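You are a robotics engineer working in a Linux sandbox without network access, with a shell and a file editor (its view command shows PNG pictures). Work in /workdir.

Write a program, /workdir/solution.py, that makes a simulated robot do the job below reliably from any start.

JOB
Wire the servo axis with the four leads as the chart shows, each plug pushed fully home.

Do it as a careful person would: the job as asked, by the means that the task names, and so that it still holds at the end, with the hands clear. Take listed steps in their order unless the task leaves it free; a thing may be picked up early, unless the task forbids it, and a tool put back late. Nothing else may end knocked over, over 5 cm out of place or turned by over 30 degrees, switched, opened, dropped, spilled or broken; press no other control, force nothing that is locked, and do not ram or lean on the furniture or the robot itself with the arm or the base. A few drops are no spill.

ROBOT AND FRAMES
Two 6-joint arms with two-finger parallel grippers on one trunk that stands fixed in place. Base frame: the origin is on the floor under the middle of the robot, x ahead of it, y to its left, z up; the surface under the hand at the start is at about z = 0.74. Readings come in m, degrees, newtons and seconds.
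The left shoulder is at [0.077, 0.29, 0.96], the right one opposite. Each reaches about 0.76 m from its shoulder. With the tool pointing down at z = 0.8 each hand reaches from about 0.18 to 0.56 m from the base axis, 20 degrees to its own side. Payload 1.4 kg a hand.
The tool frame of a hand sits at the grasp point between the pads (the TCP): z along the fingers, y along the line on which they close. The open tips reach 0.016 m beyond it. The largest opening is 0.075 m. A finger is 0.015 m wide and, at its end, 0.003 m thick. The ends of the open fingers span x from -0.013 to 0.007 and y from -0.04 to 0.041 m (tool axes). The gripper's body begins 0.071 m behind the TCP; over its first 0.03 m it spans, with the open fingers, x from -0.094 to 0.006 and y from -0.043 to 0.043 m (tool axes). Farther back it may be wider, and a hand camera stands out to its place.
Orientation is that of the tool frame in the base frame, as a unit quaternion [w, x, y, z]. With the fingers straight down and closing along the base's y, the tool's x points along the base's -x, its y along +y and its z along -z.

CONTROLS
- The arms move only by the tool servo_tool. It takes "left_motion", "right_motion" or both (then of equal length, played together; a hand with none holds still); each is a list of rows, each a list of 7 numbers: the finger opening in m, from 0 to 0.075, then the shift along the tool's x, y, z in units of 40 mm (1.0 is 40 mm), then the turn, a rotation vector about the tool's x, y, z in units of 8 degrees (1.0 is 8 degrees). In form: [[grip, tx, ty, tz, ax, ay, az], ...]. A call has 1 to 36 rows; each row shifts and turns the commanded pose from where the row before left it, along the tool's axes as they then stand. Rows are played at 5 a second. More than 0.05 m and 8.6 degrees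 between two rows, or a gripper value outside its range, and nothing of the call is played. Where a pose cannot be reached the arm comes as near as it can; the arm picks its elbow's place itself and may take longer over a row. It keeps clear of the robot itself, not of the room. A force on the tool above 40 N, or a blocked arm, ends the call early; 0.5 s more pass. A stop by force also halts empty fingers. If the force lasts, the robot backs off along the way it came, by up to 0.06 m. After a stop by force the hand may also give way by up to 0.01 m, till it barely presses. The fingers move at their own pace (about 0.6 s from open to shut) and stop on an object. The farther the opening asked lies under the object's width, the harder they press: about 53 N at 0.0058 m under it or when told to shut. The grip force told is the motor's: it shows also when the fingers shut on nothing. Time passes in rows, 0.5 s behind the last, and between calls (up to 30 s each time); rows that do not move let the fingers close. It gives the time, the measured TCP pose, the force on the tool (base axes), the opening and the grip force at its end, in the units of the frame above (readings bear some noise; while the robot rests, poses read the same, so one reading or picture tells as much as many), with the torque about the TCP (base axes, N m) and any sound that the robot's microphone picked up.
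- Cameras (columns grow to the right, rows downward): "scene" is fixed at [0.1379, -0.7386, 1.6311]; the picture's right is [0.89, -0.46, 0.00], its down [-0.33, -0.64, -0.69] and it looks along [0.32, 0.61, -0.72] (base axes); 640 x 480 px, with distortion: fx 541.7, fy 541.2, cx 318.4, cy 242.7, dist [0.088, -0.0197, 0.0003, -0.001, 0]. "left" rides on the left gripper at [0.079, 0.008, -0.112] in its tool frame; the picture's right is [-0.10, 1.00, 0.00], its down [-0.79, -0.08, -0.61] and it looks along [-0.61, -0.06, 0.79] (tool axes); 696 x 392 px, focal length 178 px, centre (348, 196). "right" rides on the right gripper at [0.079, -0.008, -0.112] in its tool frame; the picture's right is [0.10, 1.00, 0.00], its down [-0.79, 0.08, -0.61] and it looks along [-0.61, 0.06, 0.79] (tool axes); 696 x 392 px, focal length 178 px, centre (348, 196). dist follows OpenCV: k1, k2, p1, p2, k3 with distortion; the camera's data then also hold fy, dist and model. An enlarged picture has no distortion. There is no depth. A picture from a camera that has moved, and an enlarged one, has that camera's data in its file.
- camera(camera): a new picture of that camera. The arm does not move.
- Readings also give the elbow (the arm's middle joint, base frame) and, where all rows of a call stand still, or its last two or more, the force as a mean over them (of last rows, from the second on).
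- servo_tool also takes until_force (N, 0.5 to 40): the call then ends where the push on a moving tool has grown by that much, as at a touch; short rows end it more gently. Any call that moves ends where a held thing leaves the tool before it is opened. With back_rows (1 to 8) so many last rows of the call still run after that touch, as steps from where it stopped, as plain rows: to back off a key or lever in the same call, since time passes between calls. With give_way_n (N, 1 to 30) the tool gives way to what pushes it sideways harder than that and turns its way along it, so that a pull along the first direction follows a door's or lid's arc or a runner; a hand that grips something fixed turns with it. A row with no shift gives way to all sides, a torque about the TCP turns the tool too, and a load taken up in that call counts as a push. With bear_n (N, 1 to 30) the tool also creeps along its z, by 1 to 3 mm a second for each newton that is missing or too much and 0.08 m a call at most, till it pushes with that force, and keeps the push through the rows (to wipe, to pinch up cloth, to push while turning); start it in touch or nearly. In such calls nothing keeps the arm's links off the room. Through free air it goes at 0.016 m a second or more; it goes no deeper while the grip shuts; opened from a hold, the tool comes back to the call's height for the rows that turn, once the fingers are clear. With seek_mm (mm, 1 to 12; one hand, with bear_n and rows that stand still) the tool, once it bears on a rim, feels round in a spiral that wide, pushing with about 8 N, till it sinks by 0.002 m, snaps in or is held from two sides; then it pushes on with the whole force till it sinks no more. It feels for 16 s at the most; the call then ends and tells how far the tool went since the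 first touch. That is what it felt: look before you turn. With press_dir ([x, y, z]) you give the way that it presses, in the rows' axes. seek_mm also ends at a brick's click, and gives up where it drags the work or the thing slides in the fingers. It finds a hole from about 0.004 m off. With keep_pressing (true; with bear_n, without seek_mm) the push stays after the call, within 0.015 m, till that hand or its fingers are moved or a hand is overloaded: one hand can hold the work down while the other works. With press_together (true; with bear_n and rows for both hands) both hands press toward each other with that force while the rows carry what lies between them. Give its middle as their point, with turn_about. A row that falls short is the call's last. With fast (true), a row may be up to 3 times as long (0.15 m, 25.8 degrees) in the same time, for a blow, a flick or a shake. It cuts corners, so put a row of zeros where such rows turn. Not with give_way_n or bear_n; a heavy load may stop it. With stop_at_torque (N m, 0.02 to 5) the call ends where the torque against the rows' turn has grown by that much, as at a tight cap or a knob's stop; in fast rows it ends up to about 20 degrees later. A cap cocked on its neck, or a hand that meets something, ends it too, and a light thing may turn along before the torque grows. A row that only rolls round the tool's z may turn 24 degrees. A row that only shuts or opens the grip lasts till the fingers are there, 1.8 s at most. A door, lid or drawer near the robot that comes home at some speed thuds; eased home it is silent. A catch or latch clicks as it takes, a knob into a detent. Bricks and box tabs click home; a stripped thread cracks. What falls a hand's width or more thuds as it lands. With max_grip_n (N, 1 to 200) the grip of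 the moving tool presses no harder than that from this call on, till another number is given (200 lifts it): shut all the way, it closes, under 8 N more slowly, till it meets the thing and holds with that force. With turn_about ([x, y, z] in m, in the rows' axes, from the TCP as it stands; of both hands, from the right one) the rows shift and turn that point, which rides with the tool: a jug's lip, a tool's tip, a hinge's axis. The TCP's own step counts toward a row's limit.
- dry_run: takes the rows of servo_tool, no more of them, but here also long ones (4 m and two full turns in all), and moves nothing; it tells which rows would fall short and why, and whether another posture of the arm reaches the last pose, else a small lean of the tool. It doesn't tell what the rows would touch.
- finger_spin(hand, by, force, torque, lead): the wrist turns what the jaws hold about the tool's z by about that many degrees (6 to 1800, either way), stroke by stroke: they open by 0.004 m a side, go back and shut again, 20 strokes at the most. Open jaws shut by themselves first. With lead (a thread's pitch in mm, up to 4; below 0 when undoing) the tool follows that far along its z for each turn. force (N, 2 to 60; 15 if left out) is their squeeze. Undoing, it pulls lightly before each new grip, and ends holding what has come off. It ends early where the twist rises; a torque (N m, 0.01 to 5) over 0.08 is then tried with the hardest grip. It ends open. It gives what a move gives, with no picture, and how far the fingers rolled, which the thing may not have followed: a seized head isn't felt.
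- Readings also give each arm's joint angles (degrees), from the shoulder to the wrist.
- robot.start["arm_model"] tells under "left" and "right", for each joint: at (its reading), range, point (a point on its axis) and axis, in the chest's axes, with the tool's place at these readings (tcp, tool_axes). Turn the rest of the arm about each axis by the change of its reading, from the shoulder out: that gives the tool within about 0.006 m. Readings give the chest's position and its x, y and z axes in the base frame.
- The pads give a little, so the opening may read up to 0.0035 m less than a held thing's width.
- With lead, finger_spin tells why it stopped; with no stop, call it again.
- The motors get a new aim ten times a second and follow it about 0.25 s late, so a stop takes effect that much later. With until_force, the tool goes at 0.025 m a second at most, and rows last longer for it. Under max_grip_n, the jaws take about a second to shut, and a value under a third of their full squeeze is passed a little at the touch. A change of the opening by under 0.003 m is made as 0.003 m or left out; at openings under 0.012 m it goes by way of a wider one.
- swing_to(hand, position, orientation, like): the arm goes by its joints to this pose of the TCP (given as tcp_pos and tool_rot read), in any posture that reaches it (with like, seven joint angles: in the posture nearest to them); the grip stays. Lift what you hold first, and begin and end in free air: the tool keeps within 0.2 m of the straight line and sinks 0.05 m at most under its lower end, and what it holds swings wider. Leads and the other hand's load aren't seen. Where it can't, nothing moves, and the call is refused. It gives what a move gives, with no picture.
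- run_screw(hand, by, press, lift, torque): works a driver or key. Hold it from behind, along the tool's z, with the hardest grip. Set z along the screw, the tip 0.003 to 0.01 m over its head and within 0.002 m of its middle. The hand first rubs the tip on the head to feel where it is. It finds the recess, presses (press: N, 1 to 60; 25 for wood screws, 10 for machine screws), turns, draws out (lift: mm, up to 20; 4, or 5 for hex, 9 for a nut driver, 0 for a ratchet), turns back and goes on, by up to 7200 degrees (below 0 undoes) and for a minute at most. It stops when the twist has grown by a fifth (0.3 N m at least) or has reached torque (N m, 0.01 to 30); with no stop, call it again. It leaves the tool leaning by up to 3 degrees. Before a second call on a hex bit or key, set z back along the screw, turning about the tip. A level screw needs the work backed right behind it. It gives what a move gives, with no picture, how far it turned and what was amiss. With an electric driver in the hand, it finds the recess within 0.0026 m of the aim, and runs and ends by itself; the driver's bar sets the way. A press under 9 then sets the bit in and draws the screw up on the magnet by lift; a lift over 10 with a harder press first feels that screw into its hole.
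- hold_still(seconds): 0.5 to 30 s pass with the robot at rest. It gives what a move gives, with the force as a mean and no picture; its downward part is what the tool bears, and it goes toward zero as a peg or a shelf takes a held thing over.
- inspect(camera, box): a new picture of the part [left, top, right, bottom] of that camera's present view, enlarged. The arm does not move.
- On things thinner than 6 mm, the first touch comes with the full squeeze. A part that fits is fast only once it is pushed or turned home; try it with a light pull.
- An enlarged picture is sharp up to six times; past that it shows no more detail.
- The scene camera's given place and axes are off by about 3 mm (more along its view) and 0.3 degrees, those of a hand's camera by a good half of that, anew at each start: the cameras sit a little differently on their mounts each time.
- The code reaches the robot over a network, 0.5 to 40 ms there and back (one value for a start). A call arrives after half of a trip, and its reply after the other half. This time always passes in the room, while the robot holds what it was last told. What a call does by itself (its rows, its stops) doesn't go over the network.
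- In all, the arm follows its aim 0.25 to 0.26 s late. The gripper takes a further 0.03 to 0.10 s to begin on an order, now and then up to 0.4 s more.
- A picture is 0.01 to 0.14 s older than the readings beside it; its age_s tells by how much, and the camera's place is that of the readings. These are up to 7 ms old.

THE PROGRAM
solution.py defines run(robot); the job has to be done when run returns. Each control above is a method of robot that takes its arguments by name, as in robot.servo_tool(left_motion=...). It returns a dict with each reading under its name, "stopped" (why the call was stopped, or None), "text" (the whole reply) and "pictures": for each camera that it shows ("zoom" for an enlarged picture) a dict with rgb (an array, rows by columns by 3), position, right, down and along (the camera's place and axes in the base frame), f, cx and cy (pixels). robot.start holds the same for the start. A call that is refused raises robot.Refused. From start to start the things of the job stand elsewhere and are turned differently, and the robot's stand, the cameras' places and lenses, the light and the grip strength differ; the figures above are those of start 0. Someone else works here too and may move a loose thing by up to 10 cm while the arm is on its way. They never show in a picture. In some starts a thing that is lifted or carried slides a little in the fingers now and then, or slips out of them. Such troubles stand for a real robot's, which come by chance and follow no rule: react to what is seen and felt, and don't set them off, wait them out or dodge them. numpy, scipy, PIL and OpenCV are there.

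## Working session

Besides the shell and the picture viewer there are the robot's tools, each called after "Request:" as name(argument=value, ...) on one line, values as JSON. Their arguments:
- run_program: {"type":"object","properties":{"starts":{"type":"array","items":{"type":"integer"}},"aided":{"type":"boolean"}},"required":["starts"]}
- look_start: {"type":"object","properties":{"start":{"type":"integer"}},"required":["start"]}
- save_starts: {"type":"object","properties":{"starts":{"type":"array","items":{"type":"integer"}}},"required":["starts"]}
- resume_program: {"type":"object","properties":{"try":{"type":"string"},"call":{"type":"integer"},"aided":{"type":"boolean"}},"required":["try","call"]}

Start 0 reads:
time: 0.0
left_tcp_pos: [0.3073, 0.1304, 0.9938]
left_tool_rot: [0.0, 0.001, 1.0, 0.003]
left_wrist_force: [-0.4, -0.6, -0.1]
left_wrist_torque: [-0.01, 0.02, 0.01]
left_grip_width: 0.075
left_finger_force: 0.1
left_joint angles: [30.3, 14.6, 0.0, 85.0, 80.6, 90.2, 30.3]
left_elbow: [0.1351, 0.256, 1.2158]
right_tcp_pos: [0.2937, -0.1572, 0.9932]
right_tool_rot: [-0.003, 0.0, 1.0, 0.0]
right_wrist_force: [-0.7, -0.3, 0.4]
right_wrist_torque: [-0.03, 0.01, 0.02]
right_grip_width: 0.075
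right_finger_force: 0.1
right_joint angles: [27.1, 9.0, 0.0, 91.8, 79.4, 89.8, 27.1]
right_elbow: [0.1152, -0.2721, 1.221]
chest position: [0.0002, 0.0, 0.96]
chest axes: [[1.0, 0.0, 0.0], [0.0, 1.0, 0.0], [0.0, 0.0, 1.0]]
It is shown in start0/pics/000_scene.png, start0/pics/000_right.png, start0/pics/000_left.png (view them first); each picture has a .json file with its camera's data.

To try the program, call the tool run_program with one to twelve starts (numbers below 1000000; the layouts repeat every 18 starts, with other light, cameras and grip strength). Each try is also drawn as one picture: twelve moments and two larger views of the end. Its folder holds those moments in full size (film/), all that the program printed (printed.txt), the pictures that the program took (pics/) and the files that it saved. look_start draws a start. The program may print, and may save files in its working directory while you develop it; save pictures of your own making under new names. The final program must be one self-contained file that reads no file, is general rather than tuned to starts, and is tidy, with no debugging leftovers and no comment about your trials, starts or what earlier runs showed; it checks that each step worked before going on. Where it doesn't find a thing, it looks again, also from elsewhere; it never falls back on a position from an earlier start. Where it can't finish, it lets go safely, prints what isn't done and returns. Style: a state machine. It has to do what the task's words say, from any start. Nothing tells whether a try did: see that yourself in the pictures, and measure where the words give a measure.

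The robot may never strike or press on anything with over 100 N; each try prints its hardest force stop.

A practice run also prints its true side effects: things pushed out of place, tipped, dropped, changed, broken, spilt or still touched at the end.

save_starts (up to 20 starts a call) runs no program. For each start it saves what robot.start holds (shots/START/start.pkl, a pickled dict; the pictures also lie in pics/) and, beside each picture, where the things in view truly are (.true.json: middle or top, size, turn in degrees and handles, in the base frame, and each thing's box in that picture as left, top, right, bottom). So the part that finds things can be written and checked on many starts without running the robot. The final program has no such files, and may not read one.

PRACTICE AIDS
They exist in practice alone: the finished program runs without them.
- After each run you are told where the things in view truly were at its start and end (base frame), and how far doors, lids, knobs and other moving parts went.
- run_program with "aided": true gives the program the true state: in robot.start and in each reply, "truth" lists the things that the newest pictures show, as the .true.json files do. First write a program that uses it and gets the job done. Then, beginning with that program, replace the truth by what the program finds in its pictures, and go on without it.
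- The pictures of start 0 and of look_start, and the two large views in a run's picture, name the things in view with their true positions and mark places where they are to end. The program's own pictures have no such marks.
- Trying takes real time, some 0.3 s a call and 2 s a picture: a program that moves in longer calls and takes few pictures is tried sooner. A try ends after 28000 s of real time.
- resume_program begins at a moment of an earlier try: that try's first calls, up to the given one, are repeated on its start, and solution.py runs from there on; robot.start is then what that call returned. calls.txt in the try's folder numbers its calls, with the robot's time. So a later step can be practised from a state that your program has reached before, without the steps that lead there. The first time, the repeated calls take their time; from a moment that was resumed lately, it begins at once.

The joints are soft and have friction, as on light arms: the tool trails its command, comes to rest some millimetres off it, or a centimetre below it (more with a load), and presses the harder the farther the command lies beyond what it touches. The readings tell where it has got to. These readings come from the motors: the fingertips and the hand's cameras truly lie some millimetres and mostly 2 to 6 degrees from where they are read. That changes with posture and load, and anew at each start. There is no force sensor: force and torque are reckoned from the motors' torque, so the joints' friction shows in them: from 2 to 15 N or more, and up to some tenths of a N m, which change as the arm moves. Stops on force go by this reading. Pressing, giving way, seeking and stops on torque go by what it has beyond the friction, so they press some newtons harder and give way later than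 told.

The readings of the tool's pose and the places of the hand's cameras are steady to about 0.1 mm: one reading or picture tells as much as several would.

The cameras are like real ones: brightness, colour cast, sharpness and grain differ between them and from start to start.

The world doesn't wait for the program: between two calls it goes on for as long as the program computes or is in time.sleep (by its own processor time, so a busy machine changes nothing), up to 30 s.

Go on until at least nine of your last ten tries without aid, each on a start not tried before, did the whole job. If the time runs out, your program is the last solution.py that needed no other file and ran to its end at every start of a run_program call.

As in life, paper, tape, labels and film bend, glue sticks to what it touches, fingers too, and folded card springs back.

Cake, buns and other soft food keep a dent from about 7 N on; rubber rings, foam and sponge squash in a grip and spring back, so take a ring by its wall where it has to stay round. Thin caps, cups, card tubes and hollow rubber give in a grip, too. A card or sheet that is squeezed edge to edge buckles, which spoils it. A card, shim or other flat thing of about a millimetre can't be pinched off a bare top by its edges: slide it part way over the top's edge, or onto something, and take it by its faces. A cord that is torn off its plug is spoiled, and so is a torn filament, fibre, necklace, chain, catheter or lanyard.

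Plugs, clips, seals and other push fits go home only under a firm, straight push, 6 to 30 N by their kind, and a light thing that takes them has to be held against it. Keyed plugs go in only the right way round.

```bash
cd /workdir; ls -laR . | head -50; cat start0/pics/*.json; nproc; free -g; python3 -c "import sys, numpy, scipy, cv2, PIL; print(sys.version, numpy.__version__, scipy.__version__, cv2.__version__, PIL.__version__)"
```

```text
.:
total 16
drwxr-xr-x  4 agent agent 4096 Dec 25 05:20 .
drwxr-xr-x 22 root  root  4096 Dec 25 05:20 ..
drwxr-xr-x  2 agent agent 4096 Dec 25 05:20 pics
drwxr-xr-x  3 agent agent 4096 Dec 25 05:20 start0

./pics:
total 8
drwxr-xr-x 2 agent agent 4096 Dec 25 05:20 .
drwxr-xr-x 4 agent agent 4096 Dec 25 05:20 ..

./start0:
total 12
drwxr-xr-x 3 agent agent 4096 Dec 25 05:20 .
drwxr-xr-x 4 agent agent 4096 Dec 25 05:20 ..
drwxr-xr-x 2 agent agent 4096 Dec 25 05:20 pics

./start0/pics:
total 1152
drwxr-xr-x 2 agent agent   4096 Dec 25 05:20 .
drwxr-xr-x 3 agent agent   4096 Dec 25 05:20 ..
-rw-r--r-- 1 agent agent    196 Jan  1  1970 000_left.json
-rw-r--r-- 1 agent agent 370878 Jan  1  1970 000_left.png
-rw-r--r-- 1 agent agent    199 Jan  1  1970 000_right.json
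-rw-r--r-- 1 agent agent 319915 Jan  1  1970 000_right.png
-rw-r--r-- 1 agent agent    276 Jan  1  1970 000_scene.json
-rw-r--r-- 1 agent agent 461667 Jan  1  1970 000_scene.png
{"position": [0.2292, 0.1372, 1.108], "right": [0.0973, 0.9952, 0.0043], "down": [0.7864, -0.0796, 0.6126], "along": [0.61, -0.0563, -0.7904], "f": 177.8, "cx": 348.0, "cy": 196.0, "age_s": 0.046}{"position": [0.2151, -0.1651, 1.1069], "right": [-0.0986, 0.9951, 0.0003], "down": [0.7897, 0.0779, 0.6085], "along": [0.6055, 0.0602, -0.7935], "f": 177.8, "cx": 348.0, "cy": 196.0, "age_s": 0.028}{"position": [0.1379, -0.7386, 1.6311], "right": [0.8873, -0.4613, 0.0], "down": [-0.3341, -0.6426, -0.6895], "along": [0.3181, 0.6118, -0.7243], "f": 541.7, "cx": 318.4, "cy": 242.7, "fy": 541.2, "dist": [0.088, -0.0197, 0.0003, -0.001, 0], "model": "radial", "age_s": 0.026}2
               total        used        free      shared  buff/cache   available
Mem:               3           0           3           0           0           3
Swap:              0           0           0
3.13.15 (main, Aug  5 2026, 12:25:43) [GCC 15.3.0] 2.3.5 1.16.1 4.12.0 12.3.0
```

View /workdir/start0/pics/000_scene.png

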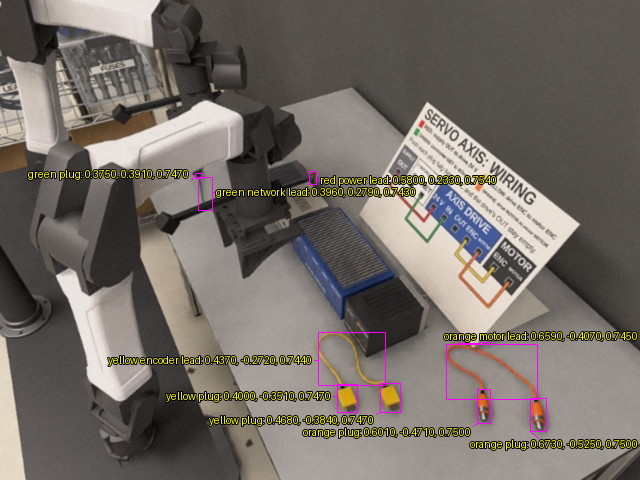

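View /workdir/start0/pics/000_right.png

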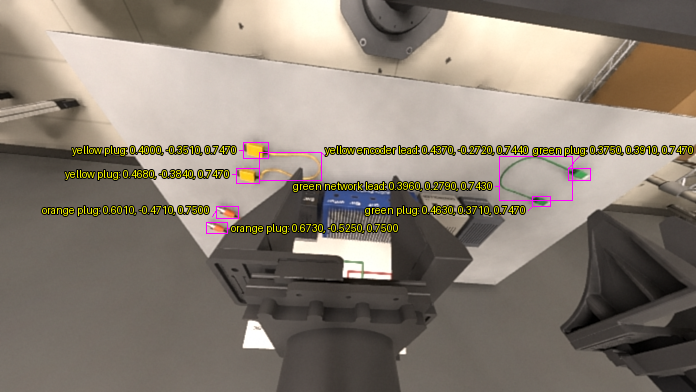

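View /workdir/start0/pics/000_left.png

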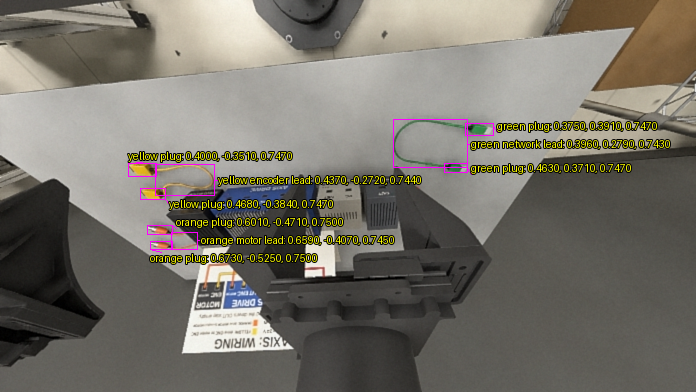

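Request:
save_starts(starts=[0,1,2,3,4,5,6,7,8,9,10,11,12,13,14,15,16,17])

```text
shots/0: start.pkl, pics/000_scene.true.json, pics/000_right.true.json, pics/000_left.true.json
shots/1: start.pkl, pics/000_scene.true.json, pics/000_right.true.json, pics/000_left.true.json
shots/2: start.pkl, pics/000_scene.true.json, pics/000_right.true.json, pics/000_left.true.json
shots/3: start.pkl, pics/000_scene.true.json, pics/000_right.true.json, pics/000_left.true.json
shots/4: start.pkl, pics/000_scene.true.json, pics/000_right.true.json, pics/000_left.true.json
shots/5: start.pkl, pics/000_scene.true.json, pics/000_right.true.json, pics/000_left.true.json
shots/6: start.pkl, pics/000_scene.true.json, pics/000_right.true.json, pics/000_left.true.json
shots/7: start.pkl, pics/000_scene.true.json, pics/000_right.true.json, pics/000_left.true.json
shots/8: start.pkl, pics/000_scene.true.json, pics/000_right.true.json, pics/000_left.true.json
shots/9: start.pkl, pics/000_scene.true.json, pics/000_right.true.json, pics/000_left.true.json
shots/10: start.pkl, pics/000_scene.true.json, pics/000_right.true.json, pics/000_left.true.json
shots/11: start.pkl, pics/000_scene.true.json, pics/000_right.true.json, pics/000_left.true.json
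shots/12: start.pkl, pics/000_scene.true.json, pics/000_right.true.json, pics/000_left.true.json
shots/13: start.pkl, pics/000_scene.true.json, pics/000_right.true.json, pics/000_left.true.json
shots/14: start.pkl, pics/000_scene.true.json, pics/000_right.true.json, pics/000_left.true.json
shots/15: start.pkl, pics/000_scene.true.json, pics/000_right.true.json, pics/000_left.true.json
shots/16: start.pkl, pics/000_scene.true.json, pics/000_right.true.json, pics/000_left.true.json
shots/17: start.pkl, pics/000_scene.true.json, pics/000_right.true.json, pics/000_left.true.json
```

```bash
cd /workdir; ls shots/0 shots/0/pics; python3 -c "
import json,pickle,pprint
for c in ['scene','left','right']:
    print(c); 
    d=json.load(open(f'shots/0/pics/000_{c}.true.json'))
    if isinstance(d,list):
        for t in d: print(t)
    else: pprint.pprint(d,width=200)
s=pickle.load(open('shots/0/start.pkl','rb'))
for k,v in s.items():
    if k!='pictures': print(k, v)
for k,v in s['pictures'].items(): print(k,{a:(b if a!='rgb' else b.shape) for a,b in v.items()})
"
```

```text
shots/0:
pics
start.pkl

shots/0/pics:
000_left.json
000_left.png
000_left.true.json
000_right.json
000_right.png
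000_right.true.json
000_scene.json
000_scene.png
000_scene.true.json
scene
{'things': [{'box': [309, 171, 316, 184],
             'centre': [0.58, 0.233, 0.754],
             'corners': [[0.526, 0.252, 0.754], [0.522, 0.242, 0.748], [0.609, 0.195, 0.765], [0.629, 0.227, 0.761]],
             'name': 'red power lead',
             'top_z': 0.774},
            {'box': [198, 177, 212, 210],
             'centre': [0.396, 0.279, 0.743],
             'corners': [[0.369, 0.363, 0.747], [0.356, 0.241, 0.742], [0.417, 0.228, 0.742], [0.457, 0.343, 0.747]],
             'name': 'green network lead',
             'top_z': 0.747},
            {'box': [195, 173, 202, 178], 'centre': [0.375, 0.391, 0.747], 'foot_top_z': [0.74, 0.755], 'name': 'green plug', 'size': [0.015, 0.015, 0.041], 'tilt': 90, 'yaw': -13.0},
            {'centre': [0.463, 0.371, 0.747], 'foot_top_z': [0.74, 0.755], 'name': 'green plug', 'size': [0.015, 0.015, 0.041], 'tilt': 90, 'yaw': -13.0},
            {'box': [318, 332, 385, 385],
             'centre': [0.437, -0.272, 0.744],
             'corners': [[0.453, -0.217, 0.742], [0.41, -0.219, 0.742], [0.404, -0.322, 0.747], [0.473, -0.355, 0.747]],
             'name': 'yellow encoder lead',
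             'top_z': 0.747},
            {'box': [337, 384, 357, 412], 'centre': [0.4, -0.351, 0.747], 'foot_top_z': [0.74, 0.755], 'name': 'yellow plug', 'size': [0.026, 0.015, 0.041], 'tilt': 90, 'yaw': 171.0},
            {'box': [380, 383, 400, 412], 'centre': [0.468, -0.384, 0.747], 'foot_top_z': [0.74, 0.755], 'name': 'yellow plug', 'size': [0.026, 0.015, 0.041], 'tilt': 90, 'yaw': 171.0},
            {'box': [446, 344, 537, 399],
             'centre': [0.659, -0.407, 0.745],
             'corners': [[0.649, -0.35, 0.743], [0.615, -0.353, 0.743], [0.691, -0.5, 0.75], [0.695, -0.495, 0.75]],
             'name': 'orange motor lead',
             'top_z': 0.75},
            {'box': [477, 389, 490, 423], 'centre': [0.601, -0.471, 0.75], 'foot_top_z': [0.74, 0.76], 'name': 'orange plug', 'size': [0.02, 0.02, 0.046], 'tilt': 90, 'yaw': 143.0},
            {'box': [530, 398, 546, 431], 'centre': [0.673, -0.525, 0.75], 'foot_top_z': [0.74, 0.76], 'name': 'orange plug', 'size': [0.02, 0.02, 0.046], 'tilt': 90, 'yaw': 143.0}],
 'time_s': 0.0}
left
{'things': [{'centre': [0.58, 0.233, 0.754], 'corners': [[0.526, 0.252, 0.754], [0.522, 0.242, 0.748], [0.609, 0.195, 0.765], [0.629, 0.227, 0.761]], 'name': 'red power lead', 'top_z': 0.774},
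            {'box': [393, 119, 467, 167],
             'centre': [0.396, 0.279, 0.743],
             'corners': [[0.369, 0.363, 0.747], [0.356, 0.241, 0.742], [0.417, 0.228, 0.742], [0.457, 0.343, 0.747]],
             'name': 'green network lead',
             'top_z': 0.747},
            {'box': [465, 123, 493, 135], 'centre': [0.375, 0.391, 0.747], 'foot_top_z': [0.74, 0.755], 'name': 'green plug', 'size': [0.015, 0.015, 0.041], 'tilt': 90, 'yaw': -13.0},
            {'box': [444, 163, 467, 172], 'centre': [0.463, 0.371, 0.747], 'foot_top_z': [0.74, 0.755], 'name': 'green plug', 'size': [0.015, 0.015, 0.041], 'tilt': 90, 'yaw': -13.0},
            {'box': [155, 164, 214, 195],
             'centre': [0.437, -0.272, 0.744],
             'corners': [[0.453, -0.217, 0.742], [0.41, -0.219, 0.742], [0.404, -0.322, 0.747], [0.473, -0.355, 0.747]],
             'name': 'yellow encoder lead',
             'top_z': 0.747},
            {'box': [128, 163, 156, 176], 'centre': [0.4, -0.351, 0.747], 'foot_top_z': [0.74, 0.755], 'name': 'yellow plug', 'size': [0.026, 0.015, 0.041], 'tilt': 90, 'yaw': 171.0},
            {'box': [140, 188, 165, 199], 'centre': [0.468, -0.384, 0.747], 'foot_top_z': [0.74, 0.755], 'name': 'yellow plug', 'size': [0.026, 0.015, 0.041], 'tilt': 90, 'yaw': 171.0},
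            {'box': [171, 232, 197, 249],
             'centre': [0.659, -0.407, 0.745],
             'corners': [[0.649, -0.35, 0.743], [0.615, -0.353, 0.743], [0.691, -0.5, 0.75], [0.695, -0.495, 0.75]],
             'name': 'orange motor lead',
             'top_z': 0.75},
            {'box': [147, 225, 172, 234], 'centre': [0.601, -0.471, 0.75], 'foot_top_z': [0.74, 0.76], 'name': 'orange plug', 'size': [0.02, 0.02, 0.046], 'tilt': 90, 'yaw': 143.0},
            {'box': [150, 241, 172, 249], 'centre': [0.673, -0.525, 0.75], 'foot_top_z': [0.74, 0.76], 'name': 'orange plug', 'size': [0.02, 0.02, 0.046], 'tilt': 90, 'yaw': 143.0}],
 'time_s': 0.0}
right
{'things': [{'centre': [0.58, 0.233, 0.754], 'corners': [[0.526, 0.252, 0.754], [0.522, 0.242, 0.748], [0.609, 0.195, 0.765], [0.629, 0.227, 0.761]], 'name': 'red power lead', 'top_z': 0.774},
            {'box': [499, 156, 572, 200],
             'centre': [0.396, 0.279, 0.743],
             'corners': [[0.369, 0.363, 0.747], [0.356, 0.241, 0.742], [0.417, 0.228, 0.742], [0.457, 0.343, 0.747]],
             'name': 'green network lead',
             'top_z': 0.747},
            {'box': [568, 168, 590, 180], 'centre': [0.375, 0.391, 0.747], 'foot_top_z': [0.74, 0.755], 'name': 'green plug', 'size': [0.015, 0.015, 0.041], 'tilt': 90, 'yaw': -13.0},
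            {'box': [532, 196, 550, 206], 'centre': [0.463, 0.371, 0.747], 'foot_top_z': [0.74, 0.755], 'name': 'green plug', 'size': [0.015, 0.015, 0.041], 'tilt': 90, 'yaw': -13.0},
            {'box': [259, 152, 321, 180],
             'centre': [0.437, -0.272, 0.744],
             'corners': [[0.453, -0.217, 0.742], [0.41, -0.219, 0.742], [0.404, -0.322, 0.747], [0.473, -0.355, 0.747]],
             'name': 'yellow encoder lead',
             'top_z': 0.747},
            {'box': [243, 142, 268, 158], 'centre': [0.4, -0.351, 0.747], 'foot_top_z': [0.74, 0.755], 'name': 'yellow plug', 'size': [0.026, 0.015, 0.041], 'tilt': 90, 'yaw': 171.0},
            {'box': [236, 168, 259, 183], 'centre': [0.468, -0.384, 0.747], 'foot_top_z': [0.74, 0.755], 'name': 'yellow plug', 'size': [0.026, 0.015, 0.041], 'tilt': 90, 'yaw': 171.0},
            {'centre': [0.659, -0.407, 0.745], 'corners': [[0.649, -0.35, 0.743], [0.615, -0.353, 0.743], [0.691, -0.5, 0.75], [0.695, -0.495, 0.75]], 'name': 'orange motor lead', 'top_z': 0.75},
            {'box': [216, 206, 238, 218], 'centre': [0.601, -0.471, 0.75], 'foot_top_z': [0.74, 0.76], 'name': 'orange plug', 'size': [0.02, 0.02, 0.046], 'tilt': 90, 'yaw': 143.0},
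            {'box': [206, 222, 227, 233], 'centre': [0.673, -0.525, 0.75], 'foot_top_z': [0.74, 0.76], 'name': 'orange plug', 'size': [0.02, 0.02, 0.046], 'tilt': 90, 'yaw': 143.0}],
 'time_s': 0.0}
stopped None
text time: 0.0
left_tcp_pos: [0.3073, 0.1304, 0.9938]
left_tool_rot: [0.0, 0.001, 1.0, 0.003]
left_wrist_force: [-0.4, -0.6, -0.1]
left_wrist_torque: [-0.01, 0.02, 0.01]
left_grip_width: 0.075
left_finger_force: 0.1
left_joint angles: [30.3, 14.6, 0.0, 85.0, 80.6, 90.2, 30.3]
left_elbow: [0.1351, 0.256, 1.2158]
right_tcp_pos: [0.2937, -0.1572, 0.9932]
right_tool_rot: [-0.003, 0.0, 1.0, 0.0]
right_wrist_force: [-0.7, -0.3, 0.4]
right_wrist_torque: [-0.03, 0.01, 0.02]
right_grip_width: 0.075
right_finger_force: 0.1
right_joint angles: [27.1, 9.0, 0.0, 91.8, 79.4, 89.8, 27.1]
right_elbow: [0.1152, -0.2721, 1.221]
chest position: [0.0002, 0.0, 0.96]
chest axes: [[1.0, 0.0, 0.0], [0.0, 1.0, 0.0], [0.0, 0.0, 1.0]]
time 0.0
left_tcp_pos [0.3073, 0.1304, 0.9938]
left_tool_rot [0.0, 0.001, 1.0, 0.003]
left_wrist_force [-0.4, -0.6, -0.1]
left_wrist_torque [-0.01, 0.02, 0.01]
left_grip_width 0.075
left_finger_force 0.1
left_joint angles [30.3, 14.6, 0.0, 85.0, 80.6, 90.2, 30.3]
left_elbow [0.1351, 0.256, 1.2158]
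right_tcp_pos [0.2937, -0.1572, 0.9932]
right_tool_rot [-0.003, 0.0, 1.0, 0.0]
right_wrist_force [-0.7, -0.3, 0.4]
right_wrist_torque [-0.03, 0.01, 0.02]
right_grip_width 0.075
right_finger_force 0.1
right_joint angles [27.1, 9.0, 0.0, 91.8, 79.4, 89.8, 27.1]
right_elbow [0.1152, -0.2721, 1.221]
chest position [0.0002, 0.0, 0.96]
chest axes [[1.0, 0.0, 0.0], [0.0, 1.0, 0.0], [0.0, 0.0, 1.0]]
arm_model {'left': {'at': [30.34, 14.55, 0.0, 84.96, 80.63, 90.24, 30.26], 'range': [[-148.0, 173.0], [-88.0, 118.0], [0.0, 0.0], [2.0, 175.0], [-88.0, 88.0], [2.0, 178.0], [-118.0, 118.0]], 'point': [[0.06, 0.3, -0.0409], [0.0772, 0.2899, 0.0], [0.0772, 0.2899, 0.0], [0.1345, 0.2564, 0.2555], [0.3516, 0.1293, 0.2742], [0.3856, 0.1095, 0.2001], [0.3515, 0.1296, 0.1649]], 'axis': [[0.0, 0.0, -1.0], [0.5051, 0.8631, 0.0], [0.0, 0.0, 0.0], [0.5051, 0.8631, 0.0], [0.5051, 0.8631, 0.0], [0.8631, -0.5051, -0.0025], [0.0001, -0.0048, 1.0]], 'slides': [False, False, False, False, False, False, False], 'tcp': [0.3074, 0.1303, 0.0339], 'tool_axes': [[-1.0, 0.0014, 0.0001], [0.0013, 1.0, 0.0048], [-0.0001, 0.0048, -1.0]]}, 'right': {'at': [27.11, 9.04, 0.0, 91.82, 79.42, 89.82, 27.11], 'range': [[-148.0, 173.0], [-88.0, 118.0], [0.0, 0.0], [2.0, 175.0], [-88.0, 88.0], [2.0, 178.0], [-118.0, 118.0]], 'point': [[0.06, -0.3, -0.0409], [0.0778, -0.2909, 0.0], [0.0778, -0.2909, 0.0], [0.1147, -0.2719, 0.2607], [0.339, -0.1571, 0.2735], [0.3738, -0.1393, 0.1993], [0.3384, -0.1573, 0.1642]], 'axis': [[0.0, 0.0, 1.0], [-0.4557, 0.8901, 0.0], [0.0, 0.0, 0.0], [-0.4557, 0.8901, 0.0], [-0.4557, 0.8901, 0.0], [-0.8901, -0.4557, 0.005], [-0.0059, 0.0006, -1.0]], 'slides': [False, False, False, False, False, False, False], 'tcp': [0.2937, -0.1572, 0.0334], 'tool_axes': [[-1.0, 0.0, 0.0059], [0.0, 1.0, 0.0006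], [-0.0059, 0.0006, -1.0]]}}
scene {'position': array([ 0.1379, -0.7386,  1.6311]), 'right': array([ 0.8873, -0.4613,  0.    ]), 'down': array([-0.3341, -0.6426, -0.6895]), 'along': array([ 0.3181,  0.6118, -0.7243]), 'f': 541.7, 'cx': 318.4, 'cy': 242.7, 'fy': 541.2, 'dist': array([ 0.088 , -0.0197,  0.0003, -0.001 ,  0.    ]), 'model': 'radial', 'age_s': 0.026, 'rgb': (480, 640, 3)}
right {'position': array([ 0.2151, -0.1651,  1.1069]), 'right': array([-9.860e-02,  9.951e-01,  3.000e-04]), 'down': array([0.7897, 0.0779, 0.6085]), 'along': array([ 0.6055,  0.0602, -0.7935]), 'f': 177.8, 'cx': 348.0, 'cy': 196.0, 'age_s': 0.028, 'rgb': (392, 696, 3)}
left {'position': array([0.2292, 0.1372, 1.108 ]), 'right': array([0.0973, 0.9952, 0.0043]), 'down': array([ 0.7864, -0.0796,  0.6126]), 'along': array([ 0.61  , -0.0563, -0.7904]), 'f': 177.8, 'cx': 348.0, 'cy': 196.0, 'age_s': 0.046, 'rgb': (392, 696, 3)}
```

```bash
cd /workdir; mkdir -p v; python3 -c "
from PIL import Image
import pickle
for g in range(3):
    M=Image.new('RGB',(1920,960))
    for i in range(6):
        s=pickle.load(open(f'shots/{g*6+i}/start.pkl','rb'))
        M.paste(Image.fromarray(s['pictures']['scene']['rgb']),(640*(i%3),480*(i//3)))
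    M.save(f'v/scenes{g}.png')
"
```

```text
(no output)
```

View /workdir/v/scenes0.png

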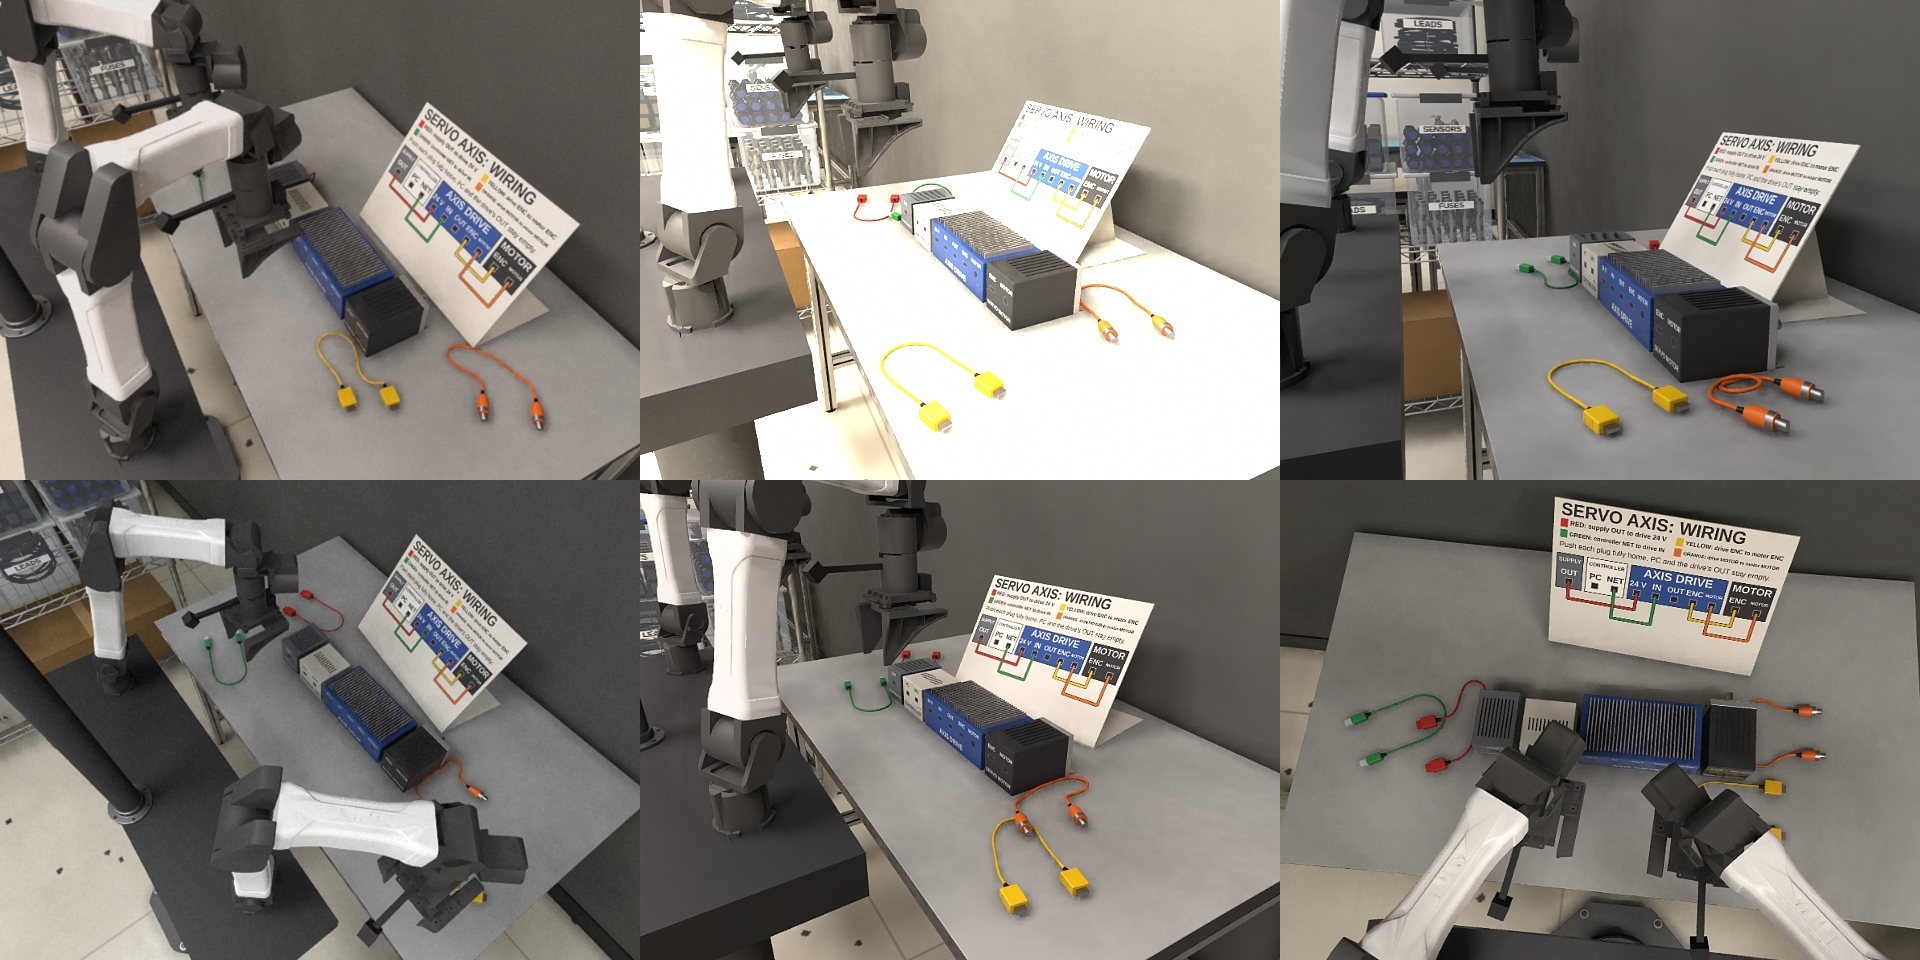

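View /workdir/v/scenes1.png

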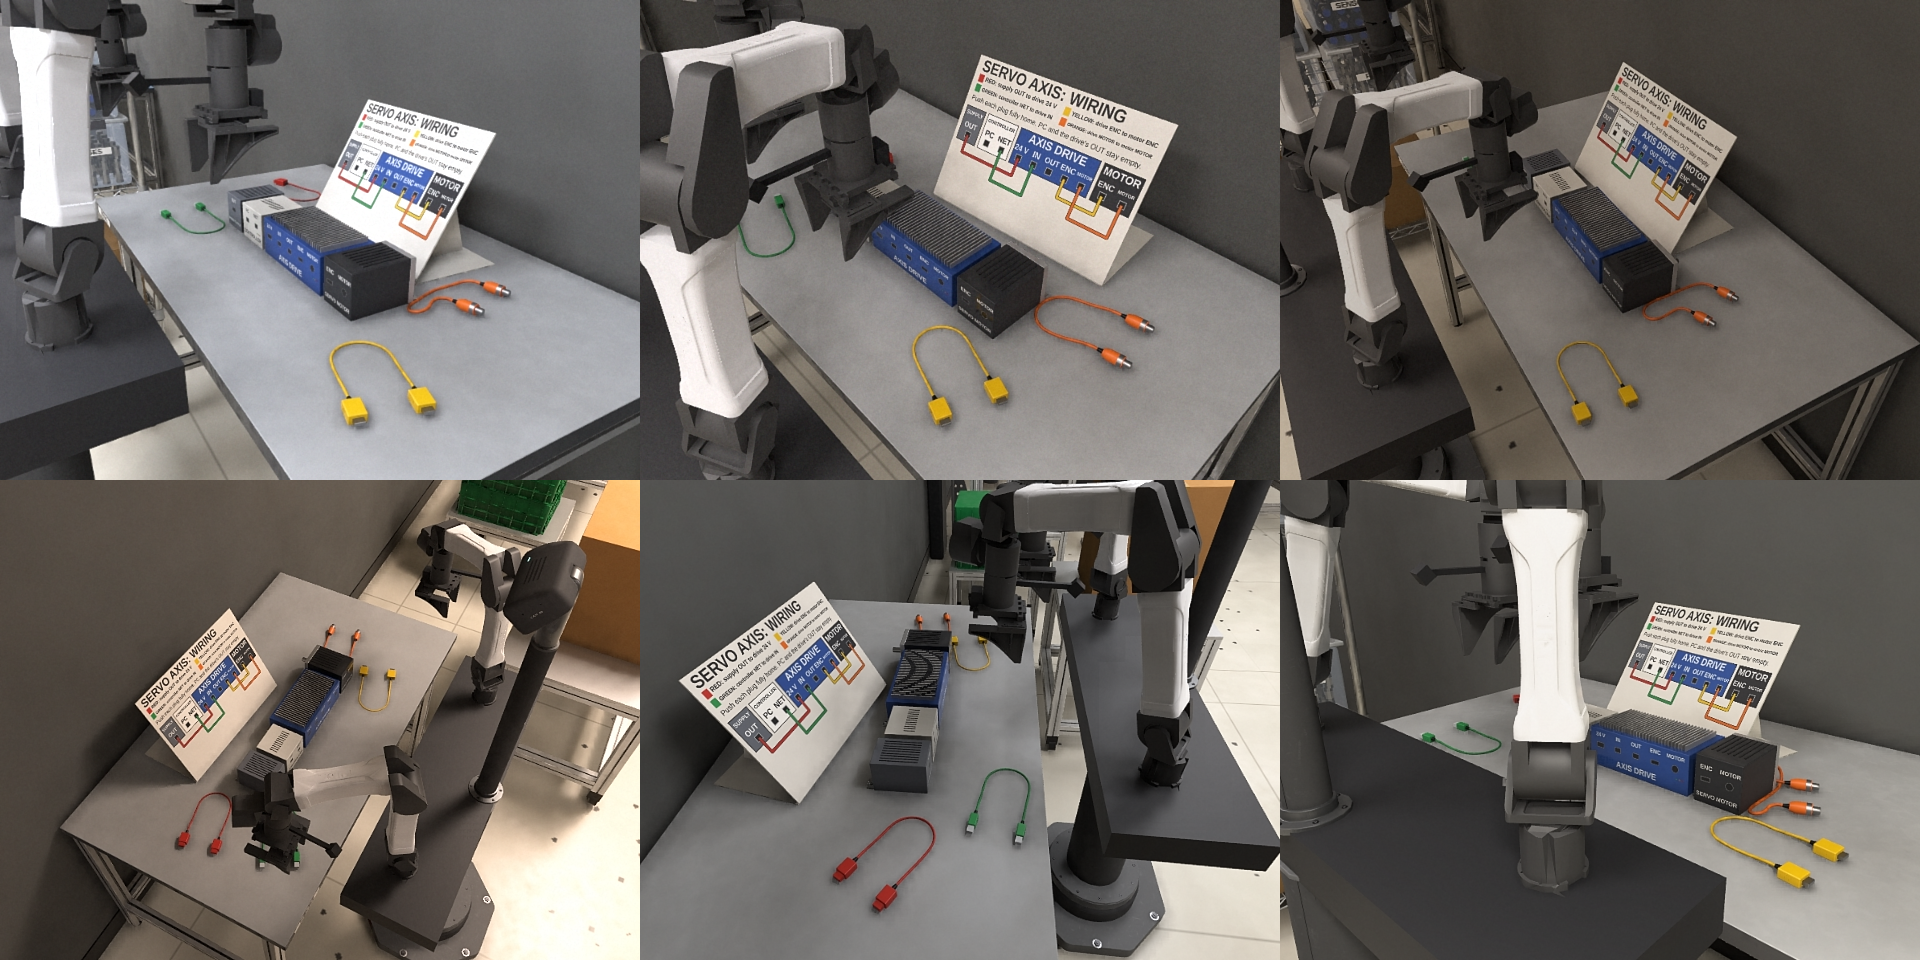

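View /workdir/v/scenes2.png

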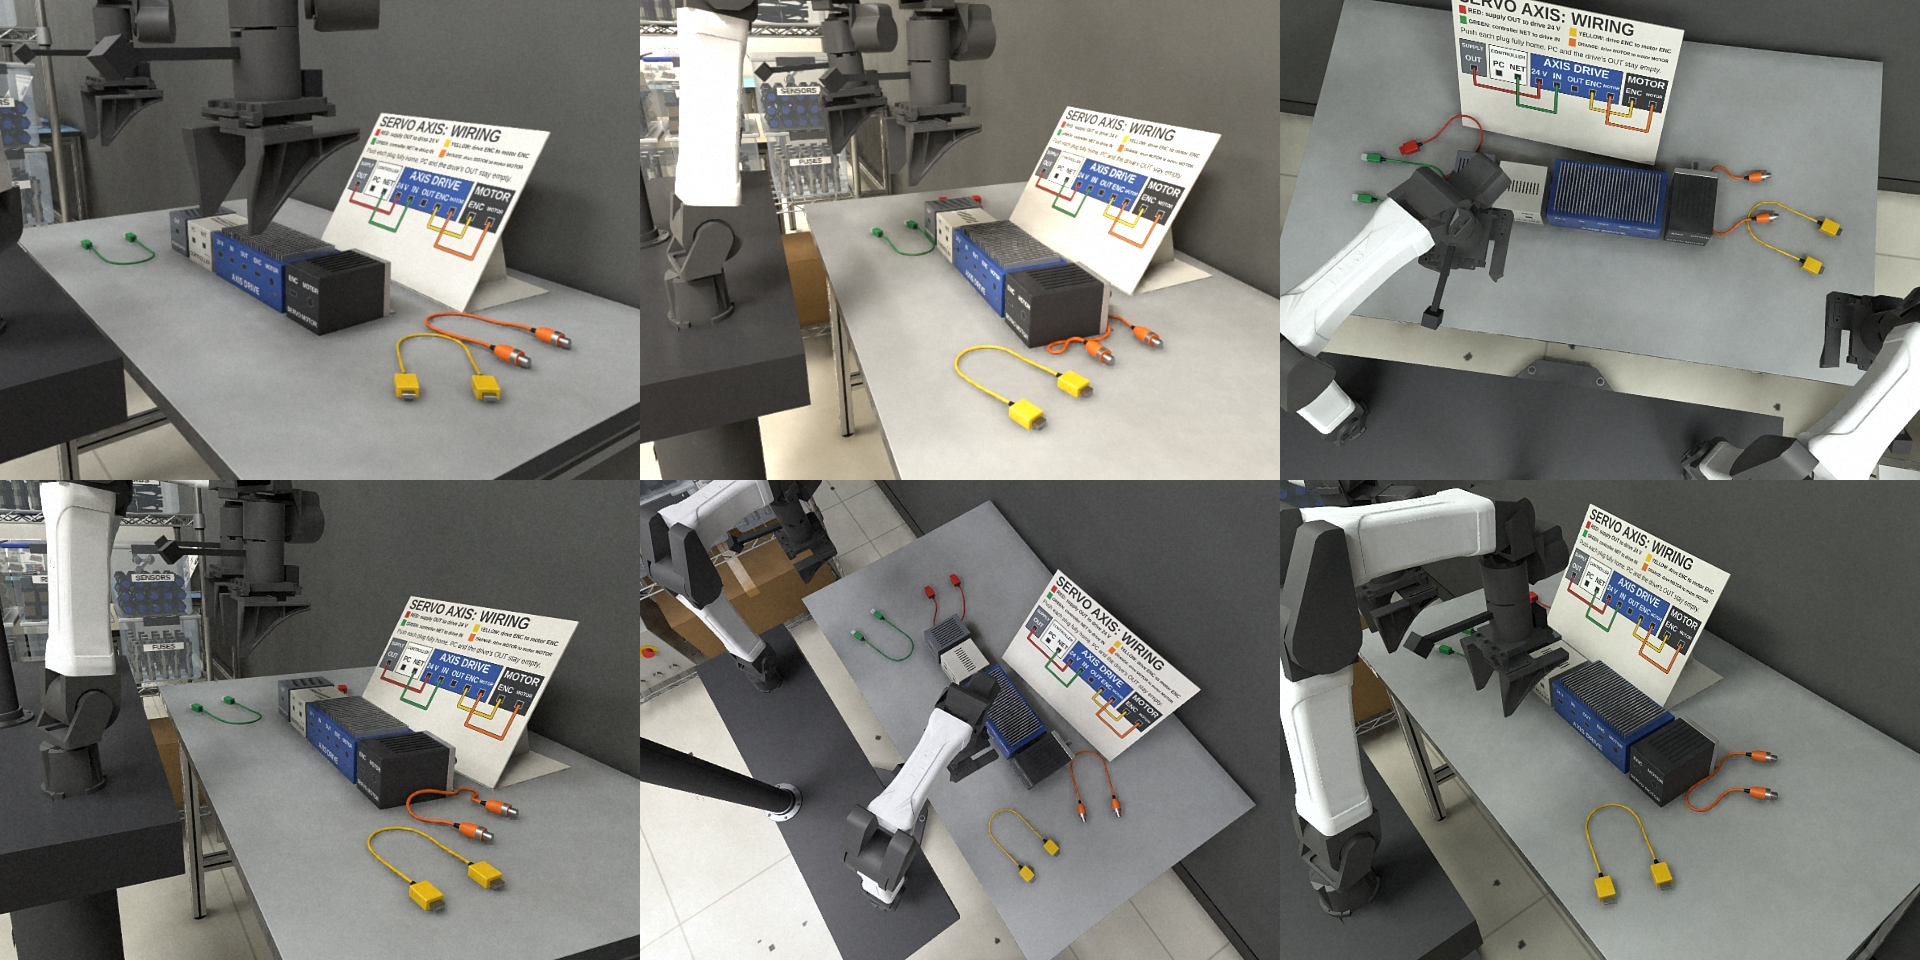

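```bash
cd /workdir; python3 -c "
import json,pickle,numpy as np
for i in range(18):
    s=pickle.load(open(f'shots/{i}/start.pkl','rb'))
    d=json.load(open(f'shots/{i}/pics/000_scene.true.json'))
    print(i,'cam',s['pictures']['scene']['position'],s['pictures']['scene']['f'],'hf',s['pictures']['left']['f'],s['pictures']['right']['f'],'L',s['left_tcp_pos'],'R',s['right_tcp_pos'],s['chest position'])
    seen=set()
    for c in ['scene','left','right']:
      d=json.load(open(f'shots/{i}/pics/000_{c}.true.json'))
      for t in d['things']:
        k=(t['name'],tuple(t['centre']))
        if k in seen or 'lead' in t['name']: continue
        seen.add(k)
        print('   ',t['name'][:6],t['centre'],t.get('yaw'),t.get('tilt') if t.get('tilt')!=90 else '',end=';')
    print()
"
```

```text
0 cam [ 0.1379 -0.7386  1.6311] 541.7 hf 177.8 177.8 L [0.3073, 0.1304, 0.9938] R [0.2937, -0.1572, 0.9932] [0.0002, 0.0, 0.96]
    green  [0.375, 0.391, 0.747] -13.0 ;    green  [0.463, 0.371, 0.747] -13.0 ;    yellow [0.4, -0.351, 0.747] 171.0 ;    yellow [0.468, -0.384, 0.747] 171.0 ;    orange [0.601, -0.471, 0.75] 143.0 ;    orange [0.673, -0.525, 0.75] 143.0 ;
1 cam [ 0.1101 -0.9155  1.1841] 504.1 hf 177.8 177.8 L [0.2867, 0.4262, 0.9914] R [0.2951, -0.1533, 0.9935] [0.0, -0.0001, 0.9601]
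    red pl [0.44, 0.399, 0.748] -26.0 ;    red pl [0.521, 0.36, 0.748] -26.0 ;    green  [0.475, 0.225, 0.747] 17.0 ;    yellow [0.292, -0.469, 0.747] -166.0 ;    yellow [0.379, -0.447, 0.747] -166.0 ;    orange [0.601, -0.416, 0.75] 164.0 ;    orange [0.688, -0.44, 0.75] 165.0 ;
2 cam [ 0.1749 -0.83    1.0755] 624.8 hf 177.8 177.8 L [0.3272, 0.2218, 0.994] R [0.2651, -0.0697, 0.9957] [0.0, -0.0, 0.9598]
    red pl [0.628, 0.502, 0.748] -16.0 ;    red pl [0.714, 0.477, 0.748] -16.0 ;    green  [0.391, 0.366, 0.747] 33.0 ;    green  [0.467, 0.414, 0.747] 33.0 ;    yellow [0.356, -0.261, 0.747] -166.0 ;    yellow [0.443, -0.239, 0.747] -166.0 ;    orange [0.517, -0.31, 0.75] -148.0 ;    orange [0.593, -0.262, 0.75] -148.0 ;
3 cam [ 0.0408 -0.5287  1.7757] 461.5 hf 177.8 177.8 L [0.3092, 0.1242, 0.9944] R [0.2483, -0.4781, 0.9932] [0.0, 0.0002, 0.96]
    red pl [0.59, 0.366, 0.748] 18.0 ;    red pl [0.676, 0.394, 0.748] 18.0 ;    green  [0.327, 0.399, 0.747] -21.0 ;    green  [0.411, 0.367, 0.747] -21.0 ;    yellow [0.442, -0.55, 0.747] -143.0 ;    yellow [0.513, -0.495, 0.747] -143.0 ;    orange [0.525, -0.414, 0.75] -168.0 ;    orange [0.613, -0.395, 0.75] -168.0 ;
4 cam [ 0.0132 -0.8934  1.2556] 523.0 hf 177.8 177.8 L [0.2749, 0.449, 0.9918] R [0.3015, -0.1431, 0.9941] [0.0001, -0.0, 0.9601]
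    red pl [0.636, 0.466, 0.748] -36.0 ;    red pl [0.709, 0.414, 0.748] -36.0 ;    green  [0.403, 0.324, 0.747] -13.0 ;    green  [0.491, 0.303, 0.747] -16.0 ;    yellow [0.335, -0.49, 0.747] 170.0 ;    yellow [0.424, -0.506, 0.747] 170.0 ;    orange [0.438, -0.373, 0.75] 162.0 89;    orange [0.525, -0.399, 0.75] 163.0 ;
5 cam [0.22   0.0734 1.8852] 597.4 hf 177.8 177.8 L [0.2867, 0.1704, 0.9941] R [0.2676, -0.0553, 0.9936] [-0.0, 0.0, 0.9598]
    red pl [0.443, 0.406, 0.748] 22.0 ;    red pl [0.526, 0.44, 0.748] 22.0 ;    green  [0.442, 0.53, 0.747] 31.0 ;    green  [0.519, 0.576, 0.747] 31.0 ;    yellow [0.375, -0.246, 0.747] -180.0 ;    yellow [0.465, -0.246, 0.747] 180.0 ;    orange [0.536, -0.318, 0.75] -176.0 ;    orange [0.626, -0.311, 0.75] -176.0 ;
6 cam [ 0.0331 -0.9406  1.218 ] 560.9 hf 177.8 177.8 L [0.2726, 0.4458, 0.9918] R [0.2933, -0.1589, 0.994] [0.0001, -0.0, 0.9601]
    red pl [0.634, 0.402, 0.748] 24.0 ;    red pl [0.716, 0.439, 0.748] 24.0 ;    green  [0.359, 0.346, 0.747] 7.0 ;    green  [0.448, 0.356, 0.747] 7.0 ;    yellow [0.354, -0.483, 0.747] 163.0 ;    yellow [0.44, -0.509, 0.747] 163.0 ;    orange [0.664, -0.365, 0.75] -165.0 ;    orange [0.751, -0.341, 0.75] -165.0 ;
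7 cam [ 0.0139 -0.6959  1.4871] 578.9 hf 177.8 177.8 L [0.3105, 0.1243, 0.9942] R [0.2905, -0.1621, 0.9939] [-0.0001, 0.0, 0.96]
    red pl [0.685, 0.253, 0.748] -33.0 ;    green  [0.331, 0.307, 0.747] -18.0 ;    green  [0.416, 0.28, 0.747] -17.0 ;    yellow [0.32, -0.336, 0.747] 159.0 ;    yellow [0.404, -0.368, 0.747] 159.0 ;    orange [0.584, -0.454, 0.75] -170.0 ;    orange [0.672, -0.438, 0.75] -170.0 ;
8 cam [ 0.0592 -1.0288  1.6878] 623.5 hf 177.8 177.8 L [0.2716, 0.4471, 0.9925] R [0.2873, -0.1709, 0.994] [-0.0001, 0.0, 0.96]
    red pl [0.451, 0.288, 0.748] 3.0 ;    red pl [0.541, 0.293, 0.748] 3.0 ;    green  [0.439, 0.39, 0.747] 1.0 ;    green  [0.529, 0.392, 0.747] 1.0 ;    yellow [0.34, -0.466, 0.747] 175.0 ;    yellow [0.429, -0.474, 0.747] 175.0 ;    orange [0.658, -0.39, 0.75] -158.0 ;    orange [0.742, -0.356, 0.75] -158.0 ;
9 cam [-0.0671  0.9754  2.3027] 635.0 hf 177.8 177.8 L [0.2723, 0.4455, 0.9938] R [0.2503, -0.4798, 0.9925] [0.0001, 0.0, 0.9599]
    red pl [0.532, 0.429, 0.748] 14.0 ;    red pl [0.619, 0.451, 0.748] 14.0 ;    green  [0.323, 0.362, 0.747] 28.0 ;    green  [0.402, 0.405, 0.747] 28.0 ;    yellow [0.365, -0.352, 0.747] -162.0 ;    yellow [0.451, -0.324, 0.747] -162.0 ;    orange [0.54, -0.457, 0.75] -169.0 ;    orange [0.628, -0.441, 0.75] -170.0 ;
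10 cam [0.3615 0.8828 1.441 ] 453.3 hf 177.8 177.8 L [0.3139, 0.1144, 0.9942] R [0.2527, -0.1004, 1.019] [-0.0, 0.0002, 0.9598]
    red pl [0.512, 0.51, 0.748] -30.0 ;    red pl [0.59, 0.465, 0.748] -30.0 ;    green  [0.292, 0.367, 0.747] -10.0 ;    green  [0.38, 0.351, 0.747] -10.0 ;    yellow [0.393, -0.342, 0.747] -168.0 ;    yellow [0.481, -0.324, 0.747] -168.0 ;    orange [0.515, -0.467, 0.75] -166.0 ;    orange [0.603, -0.445, 0.75] -166.0 ;
11 cam [-0.2539 -0.638   1.1783] 542.4 hf 177.8 177.8 L [0.2636, 0.0727, 0.9943] R [0.2395, -0.1297, 1.0339] [-0.0, -0.0, 0.9601]
    red pl [0.646, 0.46, 0.748] -31.0 ;    green  [0.328, 0.384, 0.747] 3.0 ;    green  [0.418, 0.389, 0.747] 3.0 ;    yellow [0.371, -0.426, 0.747] 173.0 ;    yellow [0.46, -0.437, 0.747] 173.0 ;    orange [0.551, -0.362, 0.75] -158.0 ;    orange [0.634, -0.328, 0.75] -157.0 ;
12 cam [ 0.0077 -0.9498  1.1125] 628.6 hf 177.8 177.8 L [0.3158, 0.1111, 0.9941] R [0.2482, -0.4777, 0.9927] [-0.0001, 0.0, 0.96]
    red pl [0.544, 0.352, 0.748] 10.0 ;    red pl [0.633, 0.367, 0.748] 10.0 ;    green  [0.338, 0.336, 0.747] 1.0 ;    green  [0.428, 0.338, 0.747] 2.0 ;    yellow [0.47, -0.473, 0.747] 143.0 ;    yellow [0.542, -0.527, 0.747] 143.0 ;    orange [0.632, -0.492, 0.75] -177.0 ;    orange [0.722, -0.487, 0.75] -177.0 ;
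13 cam [ 0.1426 -0.9616  1.1771] 555.7 hf 177.8 177.8 L [0.2703, 0.039, 0.9938] R [0.3287, -0.2186, 0.9939] [0.0001, -0.0001, 0.9599]
    red pl [0.59, 0.391, 0.748] -10.0 ;    red pl [0.678, 0.375, 0.748] -10.0 ;    green  [0.371, 0.214, 0.747] 15.0 ;    green  [0.458, 0.238, 0.747] 15.0 ;    yellow [0.403, -0.48, 0.747] -159.0 ;    yellow [0.487, -0.447, 0.747] -159.0 ;    orange [0.557, -0.396, 0.75] -172.0 ;    orange [0.646, -0.383, 0.75] -173.0 ;
14 cam [ 0.1659 -0.1187  1.9156] 587.1 hf 177.8 177.8 L [0.3129, 0.1133, 0.9943] R [0.2467, -0.4752, 1.0317] [0.0, 0.0002, 0.96]
    red pl [0.522, 0.308, 0.748] 30.0 ;    red pl [0.6, 0.353, 0.748] 30.0 ;    green  [0.477, 0.424, 0.747] 1.0 ;    green  [0.567, 0.426, 0.747] 1.0 ;    yellow [0.462, -0.508, 0.747] 160.0 ;    yellow [0.546, -0.539, 0.747] 160.0 ;    orange [0.551, -0.408, 0.75] -166.0 ;    orange [0.638, -0.386, 0.75] -166.0 ;
15 cam [ 0.1052 -0.9775  1.1544] 567.0 hf 177.8 177.8 L [0.3141, 0.1116, 0.9949] R [0.2885, -0.1688, 0.9941] [-0.0001, -0.0, 0.9599]
    red pl [0.601, 0.37, 0.748] -18.0 ;    red pl [0.687, 0.342, 0.748] -18.0 ;    green  [0.298, 0.315, 0.747] 22.0 ;    green  [0.382, 0.348, 0.747] 22.0 ;    yellow [0.425, -0.51, 0.747] -173.0 ;    yellow [0.514, -0.5, 0.747] -173.0 ;    orange [0.563, -0.411, 0.75] -150.0 ;    orange [0.641, -0.366, 0.75] -150.0 ;
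16 cam [ 0.2294 -0.3285  1.8413] 412.0 hf 177.8 177.8 L [0.2724, 0.4459, 0.9919] R [0.3017, -0.1461, 0.9958] [-0.0001, 0.0, 0.96]
    red pl [0.58, 0.376, 0.748] -4.0 ;    red pl [0.67, 0.369, 0.748] -4.0 ;    green  [0.32, 0.365, 0.747] 20.0 ;    green  [0.405, 0.395, 0.747] 20.0 ;    yellow [0.349, -0.455, 0.747] -170.0 ;    yellow [0.437, -0.439, 0.747] -170.0 ;    orange [0.555, -0.411, 0.75] 155.0 ;    orange [0.637, -0.449, 0.75] 154.0 ;
17 cam [ 0.0865 -0.7817  1.4897] 539.3 hf 177.8 177.8 L [0.2699, 0.0291, 0.9986] R [0.3285, -0.2191, 0.9941] [-0.0, 0.0, 0.96]
    red pl [0.643, 0.341, 0.748] 0.0 ;    red pl [0.733, 0.34, 0.748] 0.0 ;    green  [0.442, 0.266, 0.747] 27.0 ;    green  [0.521, 0.307, 0.747] 27.0 ;    yellow [0.35, -0.455, 0.747] 157.0 ;    yellow [0.432, -0.49, 0.747] 157.0 ;    orange [0.681, -0.481, 0.75] -142.0 ;    orange [0.752, -0.425, 0.75] -142.0 ;
```

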